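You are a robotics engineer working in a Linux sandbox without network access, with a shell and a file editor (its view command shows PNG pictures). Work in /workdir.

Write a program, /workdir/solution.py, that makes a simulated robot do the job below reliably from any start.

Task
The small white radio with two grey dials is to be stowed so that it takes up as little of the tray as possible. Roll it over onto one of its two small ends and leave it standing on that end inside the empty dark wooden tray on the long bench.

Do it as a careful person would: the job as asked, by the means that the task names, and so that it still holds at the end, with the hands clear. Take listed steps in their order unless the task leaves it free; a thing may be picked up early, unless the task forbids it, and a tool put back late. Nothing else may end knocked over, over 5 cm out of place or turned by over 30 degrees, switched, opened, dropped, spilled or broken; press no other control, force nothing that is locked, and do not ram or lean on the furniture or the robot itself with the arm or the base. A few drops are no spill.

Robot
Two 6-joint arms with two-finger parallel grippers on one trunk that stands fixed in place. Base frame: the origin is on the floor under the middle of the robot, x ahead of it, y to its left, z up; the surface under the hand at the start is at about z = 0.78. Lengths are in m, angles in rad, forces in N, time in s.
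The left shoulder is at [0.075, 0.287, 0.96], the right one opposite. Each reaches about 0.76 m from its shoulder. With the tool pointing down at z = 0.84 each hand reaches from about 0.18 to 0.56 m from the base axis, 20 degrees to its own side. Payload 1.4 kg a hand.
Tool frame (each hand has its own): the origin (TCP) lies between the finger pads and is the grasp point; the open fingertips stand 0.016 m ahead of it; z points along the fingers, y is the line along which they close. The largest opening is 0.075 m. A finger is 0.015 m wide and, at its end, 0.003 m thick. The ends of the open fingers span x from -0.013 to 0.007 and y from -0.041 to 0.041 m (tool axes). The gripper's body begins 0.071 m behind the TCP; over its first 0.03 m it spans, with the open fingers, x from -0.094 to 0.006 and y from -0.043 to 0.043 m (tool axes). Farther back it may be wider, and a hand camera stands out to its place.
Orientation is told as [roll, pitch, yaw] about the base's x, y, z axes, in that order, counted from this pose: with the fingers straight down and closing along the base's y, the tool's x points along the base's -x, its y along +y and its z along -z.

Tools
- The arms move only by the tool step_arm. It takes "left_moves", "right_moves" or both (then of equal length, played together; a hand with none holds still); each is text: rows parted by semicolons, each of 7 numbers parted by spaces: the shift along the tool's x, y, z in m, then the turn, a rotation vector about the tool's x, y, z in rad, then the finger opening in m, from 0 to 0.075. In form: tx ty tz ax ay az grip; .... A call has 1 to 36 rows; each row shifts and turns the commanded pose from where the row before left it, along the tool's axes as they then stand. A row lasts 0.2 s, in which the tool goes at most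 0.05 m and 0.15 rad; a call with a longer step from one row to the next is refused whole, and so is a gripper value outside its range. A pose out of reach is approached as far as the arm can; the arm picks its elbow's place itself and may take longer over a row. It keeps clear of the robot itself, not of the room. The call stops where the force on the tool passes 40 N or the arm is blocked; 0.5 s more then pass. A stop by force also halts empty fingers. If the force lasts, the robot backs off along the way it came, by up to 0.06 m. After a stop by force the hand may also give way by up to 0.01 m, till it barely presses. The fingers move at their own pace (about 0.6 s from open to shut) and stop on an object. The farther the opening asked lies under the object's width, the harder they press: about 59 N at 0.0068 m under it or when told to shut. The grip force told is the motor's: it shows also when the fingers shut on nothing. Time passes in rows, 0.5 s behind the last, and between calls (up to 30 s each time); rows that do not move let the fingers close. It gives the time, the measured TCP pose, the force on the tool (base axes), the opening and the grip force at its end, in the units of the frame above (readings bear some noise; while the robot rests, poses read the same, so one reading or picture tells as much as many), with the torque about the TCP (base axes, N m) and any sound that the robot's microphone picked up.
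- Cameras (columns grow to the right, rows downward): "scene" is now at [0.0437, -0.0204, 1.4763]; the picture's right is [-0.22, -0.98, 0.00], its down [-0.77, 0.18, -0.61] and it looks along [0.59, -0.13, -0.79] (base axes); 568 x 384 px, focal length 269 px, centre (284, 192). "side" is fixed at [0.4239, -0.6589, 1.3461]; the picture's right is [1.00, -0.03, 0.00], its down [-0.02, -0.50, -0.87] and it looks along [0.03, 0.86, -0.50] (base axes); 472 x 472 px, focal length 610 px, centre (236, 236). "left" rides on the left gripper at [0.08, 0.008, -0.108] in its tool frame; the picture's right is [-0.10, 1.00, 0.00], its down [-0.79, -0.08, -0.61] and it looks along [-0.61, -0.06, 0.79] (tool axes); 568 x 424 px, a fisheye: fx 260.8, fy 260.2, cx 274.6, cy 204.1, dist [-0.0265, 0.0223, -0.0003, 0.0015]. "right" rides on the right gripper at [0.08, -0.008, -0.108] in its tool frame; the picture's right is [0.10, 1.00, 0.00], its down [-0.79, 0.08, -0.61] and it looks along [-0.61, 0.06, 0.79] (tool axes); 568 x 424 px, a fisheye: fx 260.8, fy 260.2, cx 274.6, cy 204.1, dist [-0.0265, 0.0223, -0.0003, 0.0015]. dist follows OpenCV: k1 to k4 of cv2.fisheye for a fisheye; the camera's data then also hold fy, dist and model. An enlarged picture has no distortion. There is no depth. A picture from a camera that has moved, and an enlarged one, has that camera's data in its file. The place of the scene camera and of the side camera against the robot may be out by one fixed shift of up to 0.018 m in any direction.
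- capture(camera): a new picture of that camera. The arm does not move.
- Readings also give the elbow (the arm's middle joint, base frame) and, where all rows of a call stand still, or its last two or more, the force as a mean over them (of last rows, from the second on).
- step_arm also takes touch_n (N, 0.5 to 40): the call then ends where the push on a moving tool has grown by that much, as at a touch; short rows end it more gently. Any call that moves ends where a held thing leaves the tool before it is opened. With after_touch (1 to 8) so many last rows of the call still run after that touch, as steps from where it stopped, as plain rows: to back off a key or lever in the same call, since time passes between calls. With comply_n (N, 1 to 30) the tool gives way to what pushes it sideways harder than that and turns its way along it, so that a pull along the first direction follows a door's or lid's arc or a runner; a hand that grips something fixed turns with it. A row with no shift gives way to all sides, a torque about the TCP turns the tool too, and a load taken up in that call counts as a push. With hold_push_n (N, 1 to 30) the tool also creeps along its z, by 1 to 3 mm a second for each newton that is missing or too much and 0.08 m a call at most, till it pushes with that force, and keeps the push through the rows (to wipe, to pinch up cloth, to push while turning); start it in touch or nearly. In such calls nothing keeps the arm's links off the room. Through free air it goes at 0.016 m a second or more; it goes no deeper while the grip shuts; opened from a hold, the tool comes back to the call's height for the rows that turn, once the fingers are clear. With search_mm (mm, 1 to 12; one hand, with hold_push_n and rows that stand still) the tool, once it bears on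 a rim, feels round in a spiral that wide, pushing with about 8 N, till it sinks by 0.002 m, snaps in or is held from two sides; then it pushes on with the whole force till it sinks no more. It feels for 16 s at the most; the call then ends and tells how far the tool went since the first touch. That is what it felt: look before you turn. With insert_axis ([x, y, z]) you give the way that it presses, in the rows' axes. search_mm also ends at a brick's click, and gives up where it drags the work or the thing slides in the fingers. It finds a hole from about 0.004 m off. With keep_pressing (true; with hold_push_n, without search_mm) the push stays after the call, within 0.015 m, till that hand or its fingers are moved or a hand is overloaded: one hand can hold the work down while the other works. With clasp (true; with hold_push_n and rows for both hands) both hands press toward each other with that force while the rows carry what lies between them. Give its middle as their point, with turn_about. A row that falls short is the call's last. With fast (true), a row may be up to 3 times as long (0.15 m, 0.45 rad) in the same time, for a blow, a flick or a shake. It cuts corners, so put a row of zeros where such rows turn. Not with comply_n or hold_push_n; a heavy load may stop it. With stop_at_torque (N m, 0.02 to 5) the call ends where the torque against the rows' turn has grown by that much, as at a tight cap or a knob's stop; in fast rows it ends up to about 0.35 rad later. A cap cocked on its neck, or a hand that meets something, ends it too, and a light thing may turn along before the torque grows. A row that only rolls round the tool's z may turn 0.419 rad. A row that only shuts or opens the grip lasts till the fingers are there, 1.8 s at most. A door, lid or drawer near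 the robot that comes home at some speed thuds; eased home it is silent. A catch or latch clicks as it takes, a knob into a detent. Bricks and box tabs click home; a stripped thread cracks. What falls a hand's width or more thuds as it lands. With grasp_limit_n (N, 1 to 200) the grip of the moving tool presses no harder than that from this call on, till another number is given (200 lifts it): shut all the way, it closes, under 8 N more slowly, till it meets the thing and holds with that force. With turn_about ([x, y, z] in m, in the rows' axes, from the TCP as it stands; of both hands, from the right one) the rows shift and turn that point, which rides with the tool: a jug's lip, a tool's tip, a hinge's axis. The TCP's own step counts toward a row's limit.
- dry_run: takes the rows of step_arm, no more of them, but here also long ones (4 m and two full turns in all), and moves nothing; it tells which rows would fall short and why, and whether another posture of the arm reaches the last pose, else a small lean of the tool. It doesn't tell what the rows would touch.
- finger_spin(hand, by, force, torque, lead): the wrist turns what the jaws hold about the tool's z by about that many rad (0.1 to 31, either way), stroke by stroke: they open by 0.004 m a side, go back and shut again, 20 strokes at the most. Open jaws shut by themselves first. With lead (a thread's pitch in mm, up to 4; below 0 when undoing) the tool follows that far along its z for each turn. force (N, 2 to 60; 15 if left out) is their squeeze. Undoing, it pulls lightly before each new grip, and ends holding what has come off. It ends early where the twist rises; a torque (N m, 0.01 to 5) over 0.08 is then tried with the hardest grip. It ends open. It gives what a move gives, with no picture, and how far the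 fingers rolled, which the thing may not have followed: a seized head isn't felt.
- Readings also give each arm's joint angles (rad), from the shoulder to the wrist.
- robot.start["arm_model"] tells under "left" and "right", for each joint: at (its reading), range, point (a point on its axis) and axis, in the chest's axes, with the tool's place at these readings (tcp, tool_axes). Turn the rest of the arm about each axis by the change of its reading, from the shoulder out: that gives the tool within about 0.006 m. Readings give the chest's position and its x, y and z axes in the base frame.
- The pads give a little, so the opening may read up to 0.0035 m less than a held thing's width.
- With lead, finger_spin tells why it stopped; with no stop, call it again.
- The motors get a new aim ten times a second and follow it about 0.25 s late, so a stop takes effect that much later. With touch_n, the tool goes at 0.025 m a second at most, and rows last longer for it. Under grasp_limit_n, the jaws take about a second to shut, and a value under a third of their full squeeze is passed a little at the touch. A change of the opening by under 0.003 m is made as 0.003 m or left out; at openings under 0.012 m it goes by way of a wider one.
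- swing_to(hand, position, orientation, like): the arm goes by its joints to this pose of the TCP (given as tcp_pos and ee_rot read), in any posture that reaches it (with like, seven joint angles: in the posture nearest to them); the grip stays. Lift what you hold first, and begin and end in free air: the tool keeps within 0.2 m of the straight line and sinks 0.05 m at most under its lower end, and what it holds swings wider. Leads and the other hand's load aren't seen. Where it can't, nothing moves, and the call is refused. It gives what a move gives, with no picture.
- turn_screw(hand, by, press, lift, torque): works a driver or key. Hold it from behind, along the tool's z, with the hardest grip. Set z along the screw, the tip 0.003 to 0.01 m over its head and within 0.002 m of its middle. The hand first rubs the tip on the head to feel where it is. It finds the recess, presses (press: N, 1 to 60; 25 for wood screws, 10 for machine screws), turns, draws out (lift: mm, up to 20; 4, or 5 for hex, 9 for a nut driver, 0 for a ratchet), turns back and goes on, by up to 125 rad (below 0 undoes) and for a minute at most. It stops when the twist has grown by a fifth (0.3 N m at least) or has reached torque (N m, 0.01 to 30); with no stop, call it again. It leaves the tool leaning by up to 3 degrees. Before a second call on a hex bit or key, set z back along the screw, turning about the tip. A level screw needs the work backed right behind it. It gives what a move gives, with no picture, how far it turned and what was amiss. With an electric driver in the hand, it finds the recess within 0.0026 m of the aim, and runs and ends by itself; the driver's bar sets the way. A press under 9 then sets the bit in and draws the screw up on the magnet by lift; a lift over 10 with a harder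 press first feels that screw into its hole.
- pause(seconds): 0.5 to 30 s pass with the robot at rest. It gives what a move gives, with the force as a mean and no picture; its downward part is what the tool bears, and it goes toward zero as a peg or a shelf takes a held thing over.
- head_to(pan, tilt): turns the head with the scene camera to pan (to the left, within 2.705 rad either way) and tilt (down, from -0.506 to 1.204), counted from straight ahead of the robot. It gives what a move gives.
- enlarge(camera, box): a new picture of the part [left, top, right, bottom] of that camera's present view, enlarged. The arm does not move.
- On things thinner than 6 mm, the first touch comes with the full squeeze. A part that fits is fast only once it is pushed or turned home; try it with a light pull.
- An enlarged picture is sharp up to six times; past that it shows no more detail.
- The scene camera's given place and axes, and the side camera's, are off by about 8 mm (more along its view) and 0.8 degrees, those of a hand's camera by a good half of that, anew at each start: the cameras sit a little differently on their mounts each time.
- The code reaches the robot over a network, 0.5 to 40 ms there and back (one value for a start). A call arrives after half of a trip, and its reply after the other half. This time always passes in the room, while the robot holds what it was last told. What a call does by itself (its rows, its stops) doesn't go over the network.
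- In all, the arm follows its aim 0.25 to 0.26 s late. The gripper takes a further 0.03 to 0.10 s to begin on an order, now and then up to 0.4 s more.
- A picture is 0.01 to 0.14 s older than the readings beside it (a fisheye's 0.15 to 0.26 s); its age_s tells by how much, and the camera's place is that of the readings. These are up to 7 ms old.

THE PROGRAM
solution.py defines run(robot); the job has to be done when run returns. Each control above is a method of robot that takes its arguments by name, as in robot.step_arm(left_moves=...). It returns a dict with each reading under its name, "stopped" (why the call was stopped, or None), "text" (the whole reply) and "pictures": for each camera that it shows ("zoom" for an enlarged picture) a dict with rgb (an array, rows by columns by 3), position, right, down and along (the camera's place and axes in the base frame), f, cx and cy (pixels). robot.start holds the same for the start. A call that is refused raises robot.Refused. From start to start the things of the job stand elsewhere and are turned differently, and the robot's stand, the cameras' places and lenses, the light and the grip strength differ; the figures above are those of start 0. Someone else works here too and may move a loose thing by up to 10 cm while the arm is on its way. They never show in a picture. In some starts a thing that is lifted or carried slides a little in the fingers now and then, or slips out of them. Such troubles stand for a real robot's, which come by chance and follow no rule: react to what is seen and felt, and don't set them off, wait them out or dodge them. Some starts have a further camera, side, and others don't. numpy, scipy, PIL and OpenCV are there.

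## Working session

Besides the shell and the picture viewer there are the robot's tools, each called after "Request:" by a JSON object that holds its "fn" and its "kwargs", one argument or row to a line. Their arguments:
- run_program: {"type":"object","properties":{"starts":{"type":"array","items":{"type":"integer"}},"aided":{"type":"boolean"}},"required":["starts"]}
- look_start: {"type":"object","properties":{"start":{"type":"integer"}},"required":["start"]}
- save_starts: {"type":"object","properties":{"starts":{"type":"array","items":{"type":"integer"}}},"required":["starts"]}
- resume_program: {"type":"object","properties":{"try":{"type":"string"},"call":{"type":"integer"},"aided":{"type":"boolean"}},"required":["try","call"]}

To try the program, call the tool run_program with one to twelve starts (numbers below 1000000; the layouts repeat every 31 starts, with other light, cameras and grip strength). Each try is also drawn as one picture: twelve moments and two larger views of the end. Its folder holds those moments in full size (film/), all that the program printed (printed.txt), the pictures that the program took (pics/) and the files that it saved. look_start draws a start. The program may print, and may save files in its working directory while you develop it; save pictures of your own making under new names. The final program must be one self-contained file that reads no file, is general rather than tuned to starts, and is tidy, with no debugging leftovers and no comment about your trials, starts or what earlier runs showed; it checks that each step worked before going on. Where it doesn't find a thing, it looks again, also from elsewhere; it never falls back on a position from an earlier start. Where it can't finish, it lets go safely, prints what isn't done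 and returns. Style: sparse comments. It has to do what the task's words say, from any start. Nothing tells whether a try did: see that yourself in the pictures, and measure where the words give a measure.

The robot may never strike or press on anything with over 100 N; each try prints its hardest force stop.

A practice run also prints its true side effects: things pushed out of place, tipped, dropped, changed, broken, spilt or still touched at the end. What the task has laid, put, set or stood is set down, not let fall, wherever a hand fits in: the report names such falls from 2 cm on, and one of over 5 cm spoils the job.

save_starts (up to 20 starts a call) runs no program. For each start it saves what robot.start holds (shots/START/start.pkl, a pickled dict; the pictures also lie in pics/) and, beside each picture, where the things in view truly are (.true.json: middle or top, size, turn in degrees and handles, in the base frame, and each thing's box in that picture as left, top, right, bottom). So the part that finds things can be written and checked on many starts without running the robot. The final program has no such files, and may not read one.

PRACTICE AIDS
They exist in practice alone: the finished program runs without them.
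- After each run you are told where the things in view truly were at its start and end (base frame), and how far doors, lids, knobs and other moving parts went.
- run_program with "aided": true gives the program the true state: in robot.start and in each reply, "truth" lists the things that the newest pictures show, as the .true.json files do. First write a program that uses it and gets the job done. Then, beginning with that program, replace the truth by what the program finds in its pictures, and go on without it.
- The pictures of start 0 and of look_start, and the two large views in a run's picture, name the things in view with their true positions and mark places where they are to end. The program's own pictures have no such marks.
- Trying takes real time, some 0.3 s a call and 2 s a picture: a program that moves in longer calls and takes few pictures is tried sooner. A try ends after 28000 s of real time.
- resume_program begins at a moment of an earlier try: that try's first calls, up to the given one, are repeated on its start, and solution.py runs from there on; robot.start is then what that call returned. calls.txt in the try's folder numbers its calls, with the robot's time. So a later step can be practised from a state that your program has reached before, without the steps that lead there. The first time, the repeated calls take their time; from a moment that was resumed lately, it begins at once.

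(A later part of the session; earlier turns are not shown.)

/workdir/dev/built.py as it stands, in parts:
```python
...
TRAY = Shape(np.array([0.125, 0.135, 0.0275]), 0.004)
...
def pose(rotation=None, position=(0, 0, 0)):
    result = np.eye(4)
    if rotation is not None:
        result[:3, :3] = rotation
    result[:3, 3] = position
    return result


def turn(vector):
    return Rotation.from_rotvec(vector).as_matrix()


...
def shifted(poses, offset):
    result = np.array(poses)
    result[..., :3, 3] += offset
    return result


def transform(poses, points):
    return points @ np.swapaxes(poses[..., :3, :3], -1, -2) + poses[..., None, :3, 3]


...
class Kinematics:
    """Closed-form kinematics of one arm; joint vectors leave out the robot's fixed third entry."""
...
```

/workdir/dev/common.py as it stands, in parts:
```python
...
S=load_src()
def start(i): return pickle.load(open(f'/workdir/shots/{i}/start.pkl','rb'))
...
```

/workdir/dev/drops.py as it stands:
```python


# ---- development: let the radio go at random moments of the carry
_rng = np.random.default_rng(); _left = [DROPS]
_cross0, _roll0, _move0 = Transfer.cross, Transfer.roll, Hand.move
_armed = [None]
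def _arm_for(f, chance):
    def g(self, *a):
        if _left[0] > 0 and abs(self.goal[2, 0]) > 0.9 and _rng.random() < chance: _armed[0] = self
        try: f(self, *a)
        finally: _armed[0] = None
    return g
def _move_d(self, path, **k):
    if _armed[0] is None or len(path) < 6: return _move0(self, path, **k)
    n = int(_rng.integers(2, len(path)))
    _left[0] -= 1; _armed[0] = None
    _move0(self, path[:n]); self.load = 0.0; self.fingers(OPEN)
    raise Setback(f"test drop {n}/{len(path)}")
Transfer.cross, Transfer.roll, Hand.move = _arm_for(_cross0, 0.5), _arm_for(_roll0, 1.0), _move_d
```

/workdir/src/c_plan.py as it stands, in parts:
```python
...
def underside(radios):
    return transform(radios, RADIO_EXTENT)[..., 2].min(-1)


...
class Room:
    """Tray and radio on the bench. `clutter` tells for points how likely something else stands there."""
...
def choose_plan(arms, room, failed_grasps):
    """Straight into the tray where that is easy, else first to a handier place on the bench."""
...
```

```bash
cd /workdir && sed -n 819,1313p solution.py
```

```text
# ---------------------------------------------------------------- moving

ASIDE = 0.55


def straight(start, end, stride=0.02, swing=0.08):
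    shift, spin = difference(start, end)
    count = max(1, int(np.ceil(max(np.linalg.norm(shift) / stride, np.linalg.norm(spin) / swing))))
    return np.array([start @ pose(turn(spin * t), shift * t) for t in np.arange(1, count + 1) / count])


class Hand:
    """One arm. `tool` is the pose read, `target` the pose wanted, `aim` the pose commanded to get it."""

    def __init__(self, robot, side):
        self.robot, self.side = robot, side
        self.arm = Kinematics(robot.start["arm_model"][side], np.array(robot.start["chest position"]))
        self.opening = OPEN
        self.load = 0.0
        self.trim = np.zeros(6)
        self.read(robot.start)
        self.aim = self.target = self.tool
        self.aim_known = True
        # The camera sits a little to one side on its mount; the fingers in its picture show by how much.
        view = View(robot.start["pictures"][side])
        fingers = fit(view, FINGER_MODEL, self.tool, [0.005] * 3 + [1e-4] * 3, reach=0.015)
        self.camera_slip = local(self.tool, fingers.pose[:3, 3])[1] * (fingers.found.min() > 0.25)

    def read(self, reply):
        rotation = Rotation.from_euler("xyz", reply[self.side + "_ee_rot"]).as_matrix() @ TOOL_DOWN
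        self.tool = pose(rotation, reply[self.side + "_tcp_pos"])
        self.width = reply[self.side + "_gripper_width"]

    @property
    def holding(self):
        return self.opening < OPEN and self.width > 2 * RADIO.half[1] - 0.012

    def move(self, path, load=None, trim=None):
        """Run through the poses. The aim allows for the load, and leads each joint by what friction holds back."""
        joints, margins, _ = self.arm.inverse(path)
        if margins.min() < -0.3:
            raise Setback(f"the {self.side} arm cannot reach that far")
        start = self.arm.inverse(self.target)[0]
        if len(joints) > 3:
            padded = np.vstack([start, start, joints, joints[-1], joints[-1]])
            joints = (padded[:-2] + padded[1:-1] + padded[2:]) / 3
        loads = np.linspace(self.load, self.load if load is None else load, len(joints) + 1)[1:]
        steps = joints - np.vstack([start, start, start, joints])[:len(joints)]
        trims = self.arm.FRICTION * np.tanh(steps / 0.005) if trim is None else [trim]
        aims = []
        for q, weight, extra in zip(joints, loads, trims):
            aim = self.arm.forward(q - self.arm.sag(q, weight) + extra)
            aims.extend(straight(aims[-1] if aims else self.aim, aim, 0.048, 0.145))
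        self.target, self.load, self.trim = self.arm.forward(joints[-1]), loads[-1], trims[-1]
        for first in range(0, len(aims), 36):
            self._send(aims[first:first + 36])

    def _send(self, aims):
        rows = [np.concatenate([*difference(a, b), [self.opening]]) for a, b in zip([self.aim, *aims], aims)]
        text = ";".join(" ".join(f"{value:.6f}" for value in row) for row in rows)
        try:
            reply = self.robot.step_arm(**{self.side + "_moves": text})
        except self.robot.Refused as refusal:
            self.target = self.tool
            raise Setback(f"the {self.side} arm refused to move: {refusal}") from refusal
        self.read(reply)
        self.aim = aims[-1]
        if reply["stopped"]:
            self.load, self.trim = self.load * self.holding, np.zeros(6)
            joints = self.arm.inverse(self.tool)[0]
            self.target, self.aim = self.tool, self.arm.forward(joints - self.arm.sag(joints, self.load))
            self.aim_known = False
            raise Setback(f"the {self.side} arm stopped: {reply['stopped']}")

    def go(self, target, stride=0.02, load=None):
        self.move(straight(self.target, target, stride), load)

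    def go_toward(self, target, stride=0.02):
        """Go as much of the way as the arm can reach."""
        path = self.arm.eased(straight(self.target, target, stride), margin=0.0)
        path = path[np.cumprod(self.arm.inverse(path)[1] > -0.1, dtype=bool)]
        if len(path):
            self.move(path)

    def rest(self):
        """Let the soft arm come to rest after a long move."""
        self.read(self.robot.pause(seconds=1.5))

    def settle(self):
        """Take out what friction leaves between the reading and the target."""
        for _ in range(2):
            distance, twist = gap(self.tool, self.target)
            if distance < 0.003 and twist < 0.02:
                break
            error = self.arm.inverse(self.target)[0] - self.arm.inverse(self.tool)[0]
            self.move(self.target[None], trim=np.clip(self.trim + 0.8 * error, -0.04, 0.04))

    def fingers(self, opening):
        self.opening = opening
        self._send([self.aim] * 3)

    def reach_out(self, room, target):
        drawn_in = self.arm.retracted(self.arm.heading(target))
        self.move(np.concatenate([self.arm.path(self.target, drawn_in), room.route(self.arm, drawn_in, target)]))
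        self.rest()

    def park(self, room=None, turned_out=ASIDE):
        """Draw the hand in, then swing it to the side, out of the scene camera's way."""
        heading = np.copysign(turned_out, self.arm.base[1])
        drawn_in, aside = self.arm.retracted(self.arm.heading(self.target)), self.arm.retracted(heading)
        if gap(self.target, aside)[0] > 0.02:
            inward = room.route(self.arm, self.target, drawn_in) if room else self.arm.path(self.target, drawn_in)
            self.move(np.concatenate([inward, self.arm.path(drawn_in, aside)]))
        if not self.aim_known:
            self.read(self.robot.swing_to(hand=self.side, position=aside[:3, 3].tolist(),
                                          orientation=[0, 0, heading]))
            self.aim, self.aim_known = aside, True

    def look(self, *covers):
        """The hand camera's view, in which the fingers and the given things hide what is behind them."""
        tool, width = self.tool, self.width
        picture = self.robot.capture(camera=self.side)["pictures"][self.side]
        return View(picture, lambda points: hand_distance(local(tool, points), width), *covers,
                    correction=-self.camera_slip * tool[:3, 1])


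# ---------------------------------------------------------------- surveying

HEAD_POSES = [(0.0, 0.98), (-0.5, 0.9), (0.5, 0.9), (0.0, 1.2), (0.0, 0.7)]


def enlarged(robot, camera, view, centre, size):
    half = view.focal[0] * size / np.linalg.norm(centre - view.eye) * np.array([1.4, 1.0])
    half = np.minimum(half, view.size / 2 - 1)
    middle = np.clip(view.project(centre), half, view.size - half)
    box = [int(value) for value in (*(middle - half), *(middle + half))]
    return View(robot.enlarge(camera=camera, box=box)["pictures"]["zoom"], *view.covers, correction=view.correction)


def find_tray(view, enough=0.6):
    fits = [refine_tray(view, guess) for _, guess in tray_candidates(view)[:3]]
    best = max(fits, key=lambda sighting: sighting.found[0], default=None)
    return best.pose if best and best.found[0] > enough else None


def find_radio(robot, camera, view):
    """The first sure sighting among the white patches, or else the best of the fair ones."""
    fits = []
    for _, guess in radio_candidates(view)[:3]:
        close_up = enlarged(robot, camera, view, guess[:3, 3], 0.14)
        for finder, handicap in ((flat_radio, 0.0), (leaning_radio, 0.1)):
            sighting = finder(close_up, guess[:3, 3])
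            fits.append((conviction(sighting) - handicap, sighting.pose))
            if fits[-1][0] > 0.95:
                return sighting.pose
    score, radio = max(fits, key=lambda entry: entry[0], default=(0, None))
    return radio if score > 0.72 else None


def on_bench(tray):
    return levelled(pose(tray[:3, :3], [*tray[:2, 3], BENCH + TRAY.half[2]]))


def clutter_map(view, tray, radio):
    """A function that tells for low points whether something other than tray or radio lies under them."""
    bare = view.maps["wood"].copy()
    for model, thing in ((TRAY_MODEL, tray), (RADIO_MODEL, radio)):
        for part in model:
            rim, normals = outline(part, thing, view.eye)
            cv2.fillConvexPoly(bare, view.project(rim + 0.015 * normals).astype(np.int32), 1.0)
    bare = cv2.blur(bare, (5, 5))

    def clutter(points):
        feet = points * [1, 1, 0] + BENCH * UP
        return (1 - view.sample(bare, view.project(feet))) * ramp(points[..., 2] - BENCH, 0.1, 0.05)

    return clutter


def viewpoints(robot, hands):
    """Camera names and pictures: from the head, then with the arms farther aside, then from the hands."""
    for turned_out in (ASIDE, 1.0):
        for hand in hands.values():
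            hand.park(turned_out=turned_out)
        for pan, tilt in HEAD_POSES:
            robot.head_to(pan=pan, tilt=tilt)
            yield "scene", robot.capture(camera="scene")["pictures"]["scene"]
    for hand in hands.values():
        hand.park(turned_out=0.0)
        yield hand.side, robot.capture(camera=hand.side)["pictures"][hand.side]
        hand.park()


def survey(robot, hands):
    """Find tray and radio, from one viewpoint after another."""
    tray, correction = None, np.zeros(3)
    for camera, picture in viewpoints(robot, hands):
        seen = find_tray(View(picture))
        if seen is not None:
            # The tray stands on the bench, which shows by how much the camera's height is out.
            tray = on_bench(seen)
            correction = (tray - seen)[:3, 3]
        if tray is None:
            continue
        view = View(picture, tray_cover(tray), correction=correction)
        radio = find_radio(robot, camera, view)
        if radio is None:
            continue
        room = Room(tray, radio, clutter_map(view, tray, radio))
        resting = levelled(radio)
        drop = underside(resting) - room.floor(resting[:3, 3])
        if abs(drop) < 0.02 and gap(resting, radio)[1] < 0.08:
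            room.radio = shifted(resting, -drop * UP)
        return room
    raise Setback("the tray is not to be seen" if tray is None else "the radio is not to be seen")


def stands_in(tray, radio, slant=0.0):
    """Whether the radio is upright on one end, on the tray's floor and within its walls."""
    relative = np.linalg.inv(tray) @ radio
    return (abs(relative[2, 0]) > np.cos(slant + 0.1)
            and abs(underside(relative) + TRAY.half[2] - TRAY_FLOOR) < 0.005
            and inside_tray(tray, transform(radio, RADIO_CORNERS)).min() > -0.008)


# ---------------------------------------------------------------- handling

TRANSFERS = 10


class Transfer:
    """Takes the radio and sets it down as planned.

    The arm's readings are off by an amount that depends on its posture: `bias` leads from the room's frame
    to the frame of the readings, as last seen by the cameras."""

    def __init__(self, hand, room, plan):
        self.hand, self.room = hand, room
        self.grip, self.goal = plan.grip, plan.goal
        self.bias = np.eye(4)

    @property
    def held(self):
        return self.hand.tool @ np.linalg.inv(self.grip)

    @property
    def span(self):
        return 2 * RADIO.half @ np.abs(self.grip[:3, 1])

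    def carry_out(self):
        self.approach()
        self.grasp()
        bias, grasp = self.bias, self.room.radio @ self.grip
        try:
            self.lift()
            if inside_tray(self.room.tray, self.goal[:3, 3]) > 0:
                self.stand_in_tray()
            else:
                self.lay_down()
        except Setback:
            if self.hand.holding and not attempt(self.put_back, bias, grasp):
                self.let_down()
            raise
        self.room.radio = self.goal

    def approach(self):
        hand, grasp = self.hand, self.room.radio @ self.grip
        hand.reach_out(self.room, hand.arm.eased(shifted(backed_off(hand.arm.eased(grasp)), 0.04 * UP)))
        self.sight_radio(0.045)
        self.advance(self.way_in(grasp, STANDOFF, 0.02))
        if OPEN - self.span < 0.01:
            self.hook_in(grasp)
        else:
            self.advance(self.way_in(grasp, 0.055, 0.015))
        self.advance(self.way_in(grasp, 0.0, 0.01))

    def way_in(self, grasp, short_by, stride):
        """A path along the fingers, to that far short of the grasp."""
        arm = self.hand.arm
        end = backed_off(arm.eased(self.bias @ grasp, margin=0.04), short_by)
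        return centred(straight(self.hand.target, arm.eased(end, margin=0.04), stride), self.bias @ self.room.radio)

    def advance(self, path):
        hand = self.hand
        hand.move(path)
        if gap(hand.tool, hand.target)[0] < 0.025:
            hand.settle()
        if gap(hand.tool, hand.target)[0] > 0.012:
            raise Setback("something is in the hand's way")
        self.sight_radio(0.015)

    def hook_in(self, grasp):
        hand = self.hand
        above, *rest = max((hooking(grasp, self.room.radio, side) for side in (-1, 1)),
                           key=lambda tools: self.room.ease(hand.arm, tools).min())
        self.advance(straight(hand.target, hand.arm.eased(self.bias @ above, margin=0.04)))
        for tool in rest:
            hand.go(hand.arm.eased(self.bias @ tool, margin=0.0), 0.005)
        if (hand.tool - hand.target)[2, 3] > 0.008:
            raise Setback("a finger has landed on the radio")

    def sight_radio(self, tolerance):
        """Update the bias from the radio on the bench, unless it has been moved."""
        radio = self.room.radio
        expected = self.bias @ radio
        view = self.hand.look(tray_cover(self.bias @ self.room.tray))
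        if view.in_sight(outline(RADIO_MODEL[0], expected, view.eye)[0]).mean() < 0.3:
            return
        sighting = radio_near(view, radio, expected, tolerance)
        if sighting.found[0] < 0.37 * sighting.seen[0] or gap(expected, sighting.pose)[0] > tolerance:
            raise Setback("the radio is no longer where it was")
        self.bias = sighting.pose @ np.linalg.inv(radio)

    def grasp(self):
        hand = self.hand
        self.grip = squared(np.linalg.inv(self.bias @ self.room.radio) @ hand.tool)
        hand.fingers(0.0)
        if abs(hand.width - self.span) > 0.006:
            raise Setback("the fingers did not close on the radio's sides")

    def lift(self):
        hand = self.hand
        hand.go(shifted(hand.target, 0.006 * UP), 0.002, load=RADIO_WEIGHT)
        self.rise()
        hand.settle()
        self.sight_grip(hand.look())
        if box_distance(self.grip[:3, 3], RADIO.half) > -0.003:
            raise Setback("the radio has slid to the fingertips")
        self.bias = np.eye(4)

    def rise(self):
        hand = self.hand
        hand.go(raised(hand.arm, hand.target, self.grip), 0.015, load=RADIO_WEIGHT)

    def sight_grip(self, view):
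        """Check that the radio is still held, and update the grip from where it now sits between the fingers."""
        if not self.hand.holding:
            raise Setback("the radio has slipped out of the fingers")
        tool = self.hand.tool
        closing = np.abs(self.grip[:3, 1]) > 0.7
        steady, slid = ([*np.where(closing, 0.004, 0.02), *np.where(closing, swing, 0.02)] for swing in (0.03, 0.08))
        sighting = fit(view, RADIO_MODEL, self.held, steady)
        if sighting.found[0] < 0.8 * sighting.seen[0]:
            swings = [pose(turn([0, swing, 0])) for swing in np.arange(-0.8, 0.9, 0.1)]
            slides = lattice(0.052, 0.004) @ tool[:3, [0, 2, 1]].T
            matches = search(view, RADIO_MODEL, tool @ swings @ np.linalg.inv(self.grip), slides, 0.003)[:8]
            other = max((fit(view, RADIO_MODEL, start, slid) for _, start in matches), key=conviction)
            sighting = other if conviction(other) > conviction(sighting) + 0.15 else sighting
        if sighting.found[0] > 0.35:
            self.grip = np.linalg.inv(sighting.pose) @ tool

    def cross(self):
        """Bring the radio over its goal, above the tray's rim."""
        hand = self.hand
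        self.rise()
        hand.move(self.room.way_over(hand.arm, hand.target, self.bias @ self.goal @ self.grip, self.grip))
        hand.rest()

    def roll(self, tool):
        hand = self.hand
        way = self.room.way_round(hand.arm, np.linalg.inv(self.bias) @ hand.target, tool, self.grip)
        hand.move(hand.arm.eased(self.bias @ way, margin=0.0))
        hand.rest()

    def sight_tray(self):
        """Look at grip and tray and update the bias; the head camera helps where the tray is not as expected."""
        hand, room = self.hand, self.room
        view = hand.look()
        self.sight_grip(view)
        view.covers.append(radio_cover(self.held, 0.003))
        sighting = tray_near(view, self.bias @ room.tray)
        if sighting.found[0] < max(0.15, 0.8 * sighting.seen[0]):
            tray = find_tray(View(hand.robot.capture(camera="scene")["pictures"]["scene"]), enough=0.35)
            other = sighting if tray is None else tray_near(view, self.bias @ on_bench(tray))
            if agreement(other) > agreement(sighting) + 0.05:
                room.tray, sighting = on_bench(tray), other
            if sighting.found[0] < max(0.1, 0.6 * sighting.seen[0]):
                if tray is None or gap(tray, room.tray)[0] > 0.025:
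                    raise Setback("the tray is not to be seen under the hand")
                return
        self.bias = sighting.pose @ np.linalg.inv(room.tray)

    def reachable(self, goals):
        return self.hand.arm.inverse(self.bias @ goals @ self.grip)[1] > 0

    def goal_holds(self):
        return (place_ease(self.hand.arm, self.room, self.goal, self.grip) > 0 and self.reachable(self.goal)
                and inside_tray(self.room.tray, transform(self.goal, RADIO_CORNERS)).min() > 0.015)

    def choose_goal(self):
        """Suit the goal to tray and grip as last seen. Let go at a slight slant, the radio rights itself."""
        hand, room = self.hand, self.room
        upright, merits = standing_goals(room, np.sign(self.goal[2, 0]))
        options = []
        for slant in (0.0, 0.08, 0.16):
            goals = slanted(upright, self.grip, slant)
            within = self.reachable(goals)
            options.append(best_goal(hand.side, hand.arm, room, self.grip, goals[within], merits[within], 0.75))
        if not any(options):
            raise Setback("the radio cannot be stood in the tray with this grip")
        self.goal = max(filter(None, options), key=lambda plan: min(plan.ease, AMPLE)).goal

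    def stand_in_tray(self):
        self.choose_goal()
        self.cross()
        self.sight_tray()
        for _ in range(5):
            self.choose_goal()
            self.roll(shifted(self.goal @ self.grip, HOVER * UP))
            self.sight_tray()
            if not self.goal_holds():
                continue
            self.touch_down()
            self.sight_tray()
            if stands_in(self.bias @ self.room.tray, self.held, slant=gap(levelled(self.goal), self.goal)[1]):
                return
        raise Setback("the radio would not come to stand upright in the tray")

    def lay_down(self):
        self.cross()
        self.roll(raised(self.hand.arm, self.goal @ self.grip, self.grip))
        self.sight_grip(self.hand.look())
        self.touch_down()

    def touch_down(self):
        """Lower the radio to its goal and let the surface take its weight."""
        hand, radio = self.hand, np.linalg.inv(self.grip)
        tool = self.bias @ self.goal @ self.grip
        hand.go(hand.arm.eased(shifted(tool, 0.7 * HOVER * UP), margin=0.0), 0.01)
        hand.settle()
        hand.go(hand.arm.eased(tool, margin=0.0), 0.005)
        hand.move(np.array([hand.target] * 5), load=0.0)
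        for _ in range(2):
            hand.go(shifted(hand.target, (underside(hand.tool @ radio) - underside(hand.target @ radio)) * UP), 0.004)

    def put_back(self, bias, grasp):
        """Lay the radio down where it was taken from, as flat as the present grip allows."""
        lying = self.room.radio
        goals = np.array([lying, *straight(lying, grasp @ np.linalg.inv(self.grip), stride=0.1)])
        goals = shifted(goals, (underside(lying) - underside(goals))[:, None] * UP)
        self.goal = goals[np.argmax(np.minimum(self.room.ease(self.hand.arm, goals @ self.grip), 0))]
        self.bias = bias
        self.lay_down()

    def let_down(self):
        """Lower the radio on the spot, so that it does not fall when the fingers open."""
        hand = self.hand
        if hand.holding:
            hand.go_toward(shifted(hand.target, (self.room.floor(self.held[:3, 3]) - underside(self.held)) * UP), 0.004)

    def withdraw(self):
        hand = self.hand
        radio = hand.target @ np.linalg.inv(self.grip)
        away = radio @ way_out(self.grip, radio[2, :3])[-1] if hand.holding else backed_off(hand.target)
        hand.load = 0.0
        hand.fingers(OPEN)
        hand.go_toward(away, 0.01)
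        hand.go_toward(shifted(backed_off(hand.target, 0.015), 0.03 * UP))
        hand.park(self.room)


def attempt(step, *arguments):
    """Tells whether the step worked."""
    try:
        step(*arguments)
    except Setback as setback:
        print(f"Setback: {setback}.")
        return False
    return True


def run(robot):
    hands = {side: Hand(robot, side) for side in ("left", "right")}
    arms = {side: hand.arm for side, hand in hands.items()}
    failed_grasps, set_down = [], True
    try:
        for transfers_left in range(TRANSFERS, -1, -1):
            standing = False
            room = survey(robot, hands)
            standing = stands_in(room.tray, room.radio)
            if standing and set_down:
                print("Done: the radio stands on its end inside the tray.")
                return
            if not transfers_left:
                raise Setback("too many attempts have failed")
            plan = choose_plan(arms, room, failed_grasps)
            grasp, transfer = room.radio @ plan.grip, Transfer(hands[plan.side], room, plan)
            set_down = attempt(transfer.carry_out)
            if not set_down:
                failed_grasps.append(grasp)
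            if not attempt(transfer.withdraw):
                attempt(transfer.withdraw)
    except (Setback, robot.Refused) as reason:
        state = "stands in the tray but was not set down by hand" if standing else "was not seen standing in the tray"
        print(f"Not done: the radio {state}, because {reason}.")
```

```bash
cd /workdir && cat build.sh; ls dev; wc -l src/* dev/*.py; cat dev/logwrap.py 2>/dev/null | head -80
```

```text
#!/bin/bash
cd /workdir
if [ "$1" = final ]; then cat src/*.py > solution.py
elif [ "$1" = drops ]; then cat src/*.py dev/logwrap.py dev/drops.py | sed "s/\[DROPS\]/[$2]/" > solution.py
else cat src/*.py dev/logwrap.py $2 > solution.py; fi
python -m pyflakes solution.py 2>/dev/null; python -c "import ast;ast.parse(open('solution.py').read())"; wc -l solution.py
acc.py
aided1.py
built.py
col.py
common.py
data.py
drops.py
e1.py
e2.py
e3.py
e4.py
e5.py
e6.py
e7.py
ed.py
faketray.py
force.py
g.py
gripset.pkl
kin0.py
lint.py
logwrap.py
m.png
m2.png
m3.png
m4.png
m5.png
mkreplay.py
mkset.py
mont.py
mont_a.png
mont_b.png
mont_c.png
mont_d.png
o1.txt
o2.txt
rep.py
sag.py
showlog.py
sight.txt
sightref.pkl
sightset.pkl
t1.py
t10.py
t11.py
t12.py
t13.py
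t14.py
t15.py
t16.py
t2.py
t20.py
t21.py
t22.py
t23.py
t24.py
t25.py
t26.py
t27.py
t28.py
t29.py
t3.py
t30.py
t31.py
t32.py
t33.py
t34.py
t35.py
t36.py
t37.py
t38.py
t39.py
t4.py
t40.py
t41.pkl
t41.py
t42.py
t43.py
t44.py
t45.py
t46.py
t47.pkl
t47.py
t48.py
t49.py
t5.py
t50.py
t51.py
t52.pkl
t52.py
t53.py
t54.py
t55.pkl
t55.py
t56.py
t57.py
t58.pkl
t58.py
t59.py
t6.py
t60.py
t61.pkl
t61.py
t62.py
t63.py
t64.py
t65.py
t66.py
t67.pkl
t67.py
t68.py
t69.py
t7.py
t8.py
t9.py
tnone.py
tplan.py
trayset.pkl
troute.py
tsight.py
viz.py
    92 src/a_base.py
    99 src/b_kin.py
   322 src/c_plan.py
   190 src/d1_cam.py
   113 src/d2_find.py
   126 src/e_motion.py
    99 src/f_survey.py
   272 src/g_job.py
    21 dev/acc.py
    60 dev/aided1.py
  1313 dev/built.py
    22 dev/col.py
    14 dev/common.py
    17 dev/data.py
    19 dev/drops.py
    29 dev/e1.py
     8 dev/e2.py
    13 dev/e3.py
    11 dev/e4.py
     5 dev/e5.py
     4 dev/e6.py
    11 dev/e7.py
     4 dev/ed.py
    14 dev/faketray.py
    14 dev/force.py
    20 dev/g.py
    24 dev/kin0.py
    27 dev/lint.py
    46 dev/logwrap.py
    15 dev/mkreplay.py
    16 dev/mkset.py
    12 dev/mont.py
    28 dev/rep.py
    33 dev/sag.py
    13 dev/showlog.py
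    23 dev/t1.py
     6 dev/t10.py
    23 dev/t11.py
     7 dev/t12.py
    17 dev/t13.py
    23 dev/t14.py
    20 dev/t15.py
    15 dev/t16.py
     9 dev/t2.py
    10 dev/t20.py
     8 dev/t21.py
    42 dev/t22.py
    49 dev/t23.py
     8 dev/t24.py
    12 dev/t25.py
    23 dev/t26.py
     7 dev/t27.py
    18 dev/t28.py
    10 dev/t29.py
    13 dev/t3.py
    30 dev/t30.py
    22 dev/t31.py
    18 dev/t32.py
    19 dev/t33.py
    33 dev/t34.py
    13 dev/t35.py
    20 dev/t36.py
    24 dev/t37.py
    34 dev/t38.py
    31 dev/t39.py
    17 dev/t4.py
    22 dev/t40.py
    39 dev/t41.py
     7 dev/t42.py
    17 dev/t43.py
    18 dev/t44.py
    25 dev/t45.py
    24 dev/t46.py
    31 dev/t47.py
    11 dev/t48.py
     7 dev/t49.py
    32 dev/t5.py
    29 dev/t50.py
    17 dev/t51.py
    16 dev/t52.py
    17 dev/t53.py
    11 dev/t54.py
    19 dev/t55.py
    26 dev/t56.py
    18 dev/t57.py
    24 dev/t58.py
     5 dev/t59.py
    16 dev/t6.py
    11 dev/t60.py
    25 dev/t61.py
    11 dev/t62.py
    17 dev/t63.py
    11 dev/t64.py
     9 dev/t65.py
     8 dev/t66.py
    19 dev/t67.py
     9 dev/t68.py
     8 dev/t69.py
    10 dev/t7.py
    13 dev/t8.py
     9 dev/t9.py
    14 dev/tnone.py
    24 dev/tplan.py
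    22 dev/troute.py
    17 dev/tsight.py
    16 dev/viz.py
  4414 total


# ---- development wrapper
import pickle as _pickle, traceback as _tb
class _Log:
    def __init__(self, robot):
        self._r = robot; self.start = robot.start; self.Refused = robot.Refused; self.log = []; self.n = 0; self.last = robot.start
    def __getattr__(self, name):
        f = getattr(self._r, name)
        def call(**kw):
            r = f(**kw); self.n += 1
            e = {k: v for k, v in r.items() if k != 'pictures'}
            e['pictures'] = {c: {a: b for a, b in p.items() if a != 'rgb'} for c, p in r.get('pictures', {}).items()}
            self.log.append((self.n, name, kw, e)); self.last = r
            return r
        return call
    def mark(self, tag, **kw): self.log.append((self.n, 'mark', tag, kw))
def _wrap(cls, name):
    f = getattr(cls, name)
    def g(self, *a, **k):
        LOG.mark(name, side=self.hand.side, grip=self.grip, goal=self.goal, bias=self.bias, room_radio=self.room.radio, room_tray=self.room.tray, target=self.hand.target)
        try: return f(self, *a, **k)
        except Setback as e: LOG.mark('setback', why=str(e)); raise
        finally: LOG.mark('/' + name, grip=self.grip, goal=self.goal, bias=self.bias)
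    setattr(cls, name, g)
for _n in [n for n in vars(Transfer) if not n.startswith('_') and n != 'carry_out' and callable(getattr(Transfer, n))]: _wrap(Transfer, _n)
_fit = fit
def fit(view, model, *a, **k):
    s = _fit(view, model, *a, **k)
    if view.fisheye is not None and model is not FINGER_MODEL: LOG.mark('fit', model='radio' if model is RADIO_MODEL else 'tray', sighting=tuple(s))
    return s
_choose = choose_plan
def choose_plan(*a):
    p = _choose(*a); LOG.mark('plan', ease=p.ease); return p
_survey = survey
def survey(*a):
    LOG.mark('survey'); r = _survey(*a); LOG.mark('/survey', room_radio=r.radio, room_tray=r.tray); return r
_run = run
def run(robot):
    global LOG
    LOG = _Log(robot)
    try: _run(LOG)
    finally:
        s = {k: v for k, v in robot.start.items() if k != 'pictures'}
        s['pictures'] = {c: {a: b for a, b in p.items() if a != 'rgb'} for c, p in robot.start.get('pictures', {}).items()}
        _pickle.dump((s, LOG.log), open('log.pkl', 'wb'))
```

```bash
cd /workdir && cat dev/common.py dev/drops.py dev/force.py dev/tnone.py dev/showlog.py dev/lint.py summ.py; nproc; free -g | head -2
```

```text
import sys,pickle,json,glob,types,numpy as np
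np.set_printoptions(precision=4,suppress=True,linewidth=200)
def load_src():
    m=types.ModuleType('S'); sys.modules['S']=m
    open('/workdir/dev/built.py','w').write(''.join(open(f).read() for f in sorted(glob.glob('/workdir/src/*.py'))))
    exec(compile(open('/workdir/dev/built.py').read(),'/workdir/dev/built.py','exec'),m.__dict__); return m
S=load_src()
def start(i): return pickle.load(open(f'/workdir/shots/{i}/start.pkl','rb'))
def truth(i):
    th={}
    for f in glob.glob(f'/workdir/shots/{i}/pics/*.true.json'):
        for t in json.load(open(f))['things']: th[t['name']]=t
    return th
def tpose(t): return S.pose(S.turn(np.radians(t['yaw'])*S.UP),t['centre'])


# ---- development: let the radio go at random moments of the carry
_rng = np.random.default_rng(); _left = [DROPS]
_cross0, _roll0, _move0 = Transfer.cross, Transfer.roll, Hand.move
_armed = [None]
def _arm_for(f, chance):
    def g(self, *a):
        if _left[0] > 0 and abs(self.goal[2, 0]) > 0.9 and _rng.random() < chance: _armed[0] = self
        try: f(self, *a)
        finally: _armed[0] = None
    return g
def _move_d(self, path, **k):
    if _armed[0] is None or len(path) < 6: return _move0(self, path, **k)
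    n = int(_rng.integers(2, len(path)))
    _left[0] -= 1; _armed[0] = None
    _move0(self, path[:n]); self.load = 0.0; self.fingers(OPEN)
    raise Setback(f"test drop {n}/{len(path)}")
Transfer.cross, Transfer.roll, Hand.move = _arm_for(_cross0, 0.5), _arm_for(_roll0, 1.0), _move_d


# ---- development: exercise put_back after the lift and after the roll
_count = [0]
_lift1, _roll1 = Transfer.lift, Transfer.roll
def _lift_f(self):
    _lift1(self)
    if _count[0] == 0:
        _count[0] = 1; raise Setback("test after lift")
def _roll_f(self, tool):
    _roll1(self, tool)
    if _count[0] == 1 and abs(self.goal[2, 0]) > 0.9:
        _count[0] = 2; raise Setback("test after roll")
Transfer.lift, Transfer.roll = _lift_f, _roll_f
from tplan import *
s=start(0);A=arms_of(s);print(A['right'].limits,A['right'].upper,A['right'].fore,A['right'].drop,A['right'].base)
for i,xy,yw in ((0,(.65,-.15),-53),(2,(.52,-.2),102),(2,(.49,-.14),102),(16,(.57,-.11),118),(24,(.61,-.01),-174),(30,(.63,0),-94),(3,(.58,-.04),176)):
    s=start(i);t=truth(i);tray=tpose(t['wooden desk tray']);R=S.pose(S.turn(np.radians(yw)*S.UP),[*xy,.815]);room=S.Room(tray,R,lambda p:np.zeros(p.shape[:-1]))
    out=[]
    for g,end,m in S.grips(R):
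        for side,arm in arms_of(s).items():
            G=R@g;T=np.array([G,S.backed_off(G,.04),S.backed_off(G),S.lookout(G),S.raised(G,g)]);e=room.ease(arm,T)
            out.append((e.min(),side,round(np.degrees(np.arccos(-G[2,2]))),g[0,3],np.round(e,2),np.round(arm.inverse(T)[0][np.argmin(e)],2)))
    print(i,xy,yw,np.round(tray[:2,3],2))
    for o in sorted(out,key=lambda o:-o[0])[:2]: print('   ',*o[1:])
from data import *
for r in ('007_start2','007_start4','007_start5'):
    print(r,[(f['tag'],f['radio_t']['centre'][:2],f['radio_t']['yaw'],f['tool'] is not None and np.round(f['tool'][:3,3],2).tolist()) for f in frames(r) if f['tag'] in('overview','pre','near') and f['radio_t']])
from common import *
def load(run): return pickle.load(open(f'/workdir/runs/{run}/log.pkl','rb'))
def thing(e,name):
    T=e.get('truth') or []
    for t in (T if isinstance(T,list) else T['things']):
        if t['name']==name: return t
if __name__=='__main__':
    s,L=load(sys.argv[1]); side=sys.argv[2]
    for n,name,kw,e in L:
        if name=='mark': print('---',kw); continue
        if name in('capture','enlarge'):
            t=thing(e,'wooden desk tray'); print(n,name,kw.get('camera'),t and t['centre']); continue
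        if side+'_tcp_pos' in e: print(n,name,e['time_s'],e[side+'_tcp_pos'],e[side+'_joint angles'],e[side+'_contact_force'],e[side+'_ft_torque'],e['stopped'] or '')
import ast,builtins,symtable
src=open('/workdir/solution.py').read();t=ast.parse(src)
for f in ast.walk(t):
    if isinstance(f,ast.FunctionDef):
        st={n.id for n in ast.walk(f) if isinstance(n,ast.Name) and isinstance(n.ctx,ast.Store)}|{a.arg for a in f.args.args}
        ld={n.id for n in ast.walk(f) if isinstance(n,ast.Name) and isinstance(n.ctx,ast.Load)}
        u=st-ld-{'_','self'}
        if u: print('unused',f.name,u)
top=symtable.symtable(src,'s','exec');G={s.get_name() for s in top.get_symbols() if s.is_assigned() or s.is_imported() or s.is_namespace()}
def walk(tb):
    for s in tb.get_symbols():
        if s.is_global() and s.get_name() not in G and not hasattr(builtins,s.get_name()): print('undefined',tb.get_name(),s.get_name())
    for c in tb.get_children(): walk(c)
walk(top)
attrs_st={n.attr for n in ast.walk(t) if isinstance(n,ast.Attribute) and isinstance(n.ctx,ast.Store)}
attrs_ld={n.attr for n in ast.walk(t) if isinstance(n,ast.Attribute) and isinstance(n.ctx,ast.Load)}
print('attrs never read',attrs_st-attrs_ld)
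calls={}
for n in ast.walk(t):
    if isinstance(n,ast.Call):
        k=getattr(n.func,'id',getattr(n.func,'attr',None));calls.setdefault(k,[]).append(n)
for f in ast.walk(t):
    if isinstance(f,ast.FunctionDef) and f.args.defaults:
        a=[x.arg for x in f.args.args if x.arg!='self']
        for name in a[-len(f.args.defaults):]:
            i=a.index(name)
            if not any(len(c.args)>i or any(isinstance(x,ast.Starred) for x in c.args) or any(k.arg in(name,None) for k in c.keywords) for c in calls.get(f.name,[])): print('default never overridden',f.name,name)
import pickle, json, glob, os
for i in sorted(int(x) for x in os.listdir('shots')):
    s=pickle.load(open(f'shots/{i}/start.pkl','rb'))
    th={}
    for f in glob.glob(f'shots/{i}/pics/*.true.json'):
        for t in json.load(open(f))['things']: th[t['name']]=t
    print(i, list(s['pictures']), 'L',s['left_tcp_pos'],'R',s['right_tcp_pos'], s['text'].split('\n')[-3:], )
    for n,t in th.items():
        if 'dial' in n: print('     ',n,t['centre'])
        else: print('     ',n,t.get('centre'),t.get('size'),t.get('yaw'),t.get('tilt'),t.get('foot_top_z'))
2
               total        used        free      shared  buff/cache   available
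Mem:               3           0           3           0           0           3
```

View /workdir/runs/039_start96/pics/053_zoom.png

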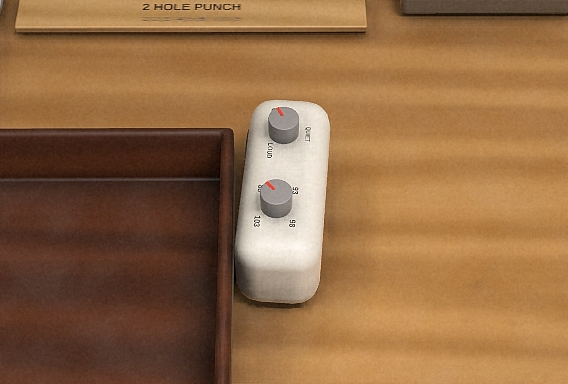

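```bash
cd /workdir && cp -r src src_v5 && cat dev/tplan.py | head -12 && cat > dev/w1.py <<'EOF'
from common import *
import time, itertools
s=start(3)
arms={k:S.Kinematics(s['arm_model'][k],np.array(s['chest position'])) for k in('left','right')}
tray=S.pose(S.turn(np.pi/2*S.UP),[0.45,0.15,S.BENCH+S.TRAY.half[2]])
def lay(kind,where,gap,ang):
    R={'up':np.eye(3),'base':S.turn([np.pi/2,0,0]),'dial':S.turn([-np.pi/2,0,0])}[kind]   # wall is on the radio's +y side
    n,wall,along={'outR':((0,1,0),(0.45,0.025,0),0),'inR':((0,-1,0),(0.45,0.035,0),0),'inL':((0,1,0),(0.45,0.265,0),0),
                  'inFar':((1,0,0),(0.575,0.15,0),0),'inNear':((-1,0,0),(0.325,0.15,0),0),'outFar':((-1,0,0),(0.585,0.15,0),0)}[where]
    n=np.array(n,float)
    Q=S.turn(np.radians(ang)*S.UP)@S.turn((np.arctan2(n[1],n[0])-np.pi/2)*S.UP)@R
    T=S.pose(Q,wall)
    pts=np.vstack([p.points for p in S.RADIO_MODEL])
    w=S.transform(T,pts)
    T=S.shifted(T,-n*(((w-np.array(wall))@n).max()+gap))
    return S.shifted(T,(S.BENCH+(S.TRAY_FLOOR if where.startswith('in') else 0)-S.underside(T))*S.UP)
if __name__=='__main__':
    for where in sys.argv[1:]:
      for kind in('up','base','dial'):
        for ang in (0,8):
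            out=[]
            for gap in (0.001,0.008,0.014,0.022):
                room=S.Room(tray,lay(kind,where,gap,ang),lambda p:np.zeros(p.shape[:-1]));t=time.time()
                try:
                    p=S.choose_plan(arms,room,[]);out.append(f"{p.side[0]} {'T' if abs(p.goal[2,0])>.9 else 'b'} {p.ease:.2f}")
                except S.Setback: out.append('--------')
            print(where,kind,ang,out,f'{time.time()-t:.1f}s',flush=True)
EOF
cd dev && (OMP_NUM_THREADS=1 timeout 550 python w1.py outR inFar > w1a.txt & sleep 3; OMP_NUM_THREADS=1 timeout 550 python w1.py inR inNear > w1b.txt; wait); cat w1a.txt w1b.txt
```

```text
from common import *
import time
from multiprocessing import Pool
def arms_of(s): return {k:S.Kinematics(s['arm_model'][k],np.array(s['chest position'])) for k in('left','right')}
yaw=lambda R:round(np.degrees(np.arctan2(R[1,0],R[0,0])))
def desc(P,radio):
    G=radio@P.grip;L=P.goal@P.grip
    return f"{P.side[0]} lean {np.degrees(np.arccos(-G[2,2])):3.0f} off {abs(P.grip[0,3]):.2f} ease {P.ease:.2f} score {P.score:.2f} "+(f"above {int(L[2,0]>0)}" if abs(P.goal[2,0])>.9 else f"RELAY to {np.round(P.goal[:2,3],2)} {yaw(P.goal)}")
def case(a):
    i,k=a;rng=np.random.default_rng(i*100+k);s=start(i);t=truth(i);tray=tpose(t['wooden desk tray']);R=tpose(t['battery radio'])
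    if k:
        for _ in range(100):
outR up 0 ['--------', '--------', '--------', 'r b 0.02'] 8.0s
outR up 8 ['--------', 'l b 0.00', 'l b 0.03', 'l T 0.31'] 1.2s
outR base 0 ['--------', '--------', '--------', 'r b 0.18'] 5.0s
outR base 8 ['--------', 'l b 0.10', 'l b 0.35', 'l T 0.50'] 0.5s
outR dial 0 ['r b 0.05', 'r b 0.40', 'l T 0.30', 'l T 0.74'] 0.3s
outR dial 8 ['l b 0.46', 'l T 0.59', 'l T 0.87', 'l T 0.91'] 0.3s
inFar up 0 ['--------', '--------', '--------', 'l b 0.01'] 7.9s
inFar up 8 ['--------', 'l b 0.00', 'l b 0.30', 'l T 0.49'] 1.4s
inFar base 0 ['--------', '--------', '--------', 'l b 0.05'] 4.0s
inFar base 8 ['--------', 'l b 0.02', 'l b 0.41', 'l T 0.46'] 0.3s
inFar dial 0 ['l b 0.03', 'l b 0.30', 'l T 0.47', 'l T 0.72'] 0.3s
inFar dial 8 ['l b 0.51', 'l T 0.57', 'l T 0.70', 'l T 0.70'] 0.2s
inR up 0 ['--------', '--------', '--------', 'l b 0.00'] 8.6s
inR up 8 ['--------', 'l b 0.01', 'l b 0.31', 'l T 0.53'] 1.2s
inR base 0 ['--------', '--------', '--------', 'l b 0.05'] 4.8s
inR base 8 ['--------', 'l b 0.04', 'l b 0.32', 'l b 0.40'] 4.4s
inR dial 0 ['l b 0.02', 'l b 0.30', 'l T 0.47', 'l T 0.66'] 0.2s
inR dial 8 ['r b 0.10', 'l T 0.37', 'l T 0.63', 'l T 0.66'] 0.2s
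inNear up 0 ['--------', '--------', '--------', 'l b 0.00'] 8.5s
inNear up 8 ['--------', 'r b 0.00', 'r b 0.30', 'r T 0.49'] 1.0s
inNear base 0 ['--------', '--------', '--------', 'r b 0.05'] 4.9s
inNear base 8 ['--------', 'r b 0.02', 'r b 0.41', 'r T 0.52'] 0.3s
inNear dial 0 ['r b 0.02', 'r b 0.30', 'l T 0.47', 'l T 0.72'] 0.3s
inNear dial 8 ['r b 0.51', 'r T 0.56', 'l T 0.63', 'l T 0.70'] 0.3s
```

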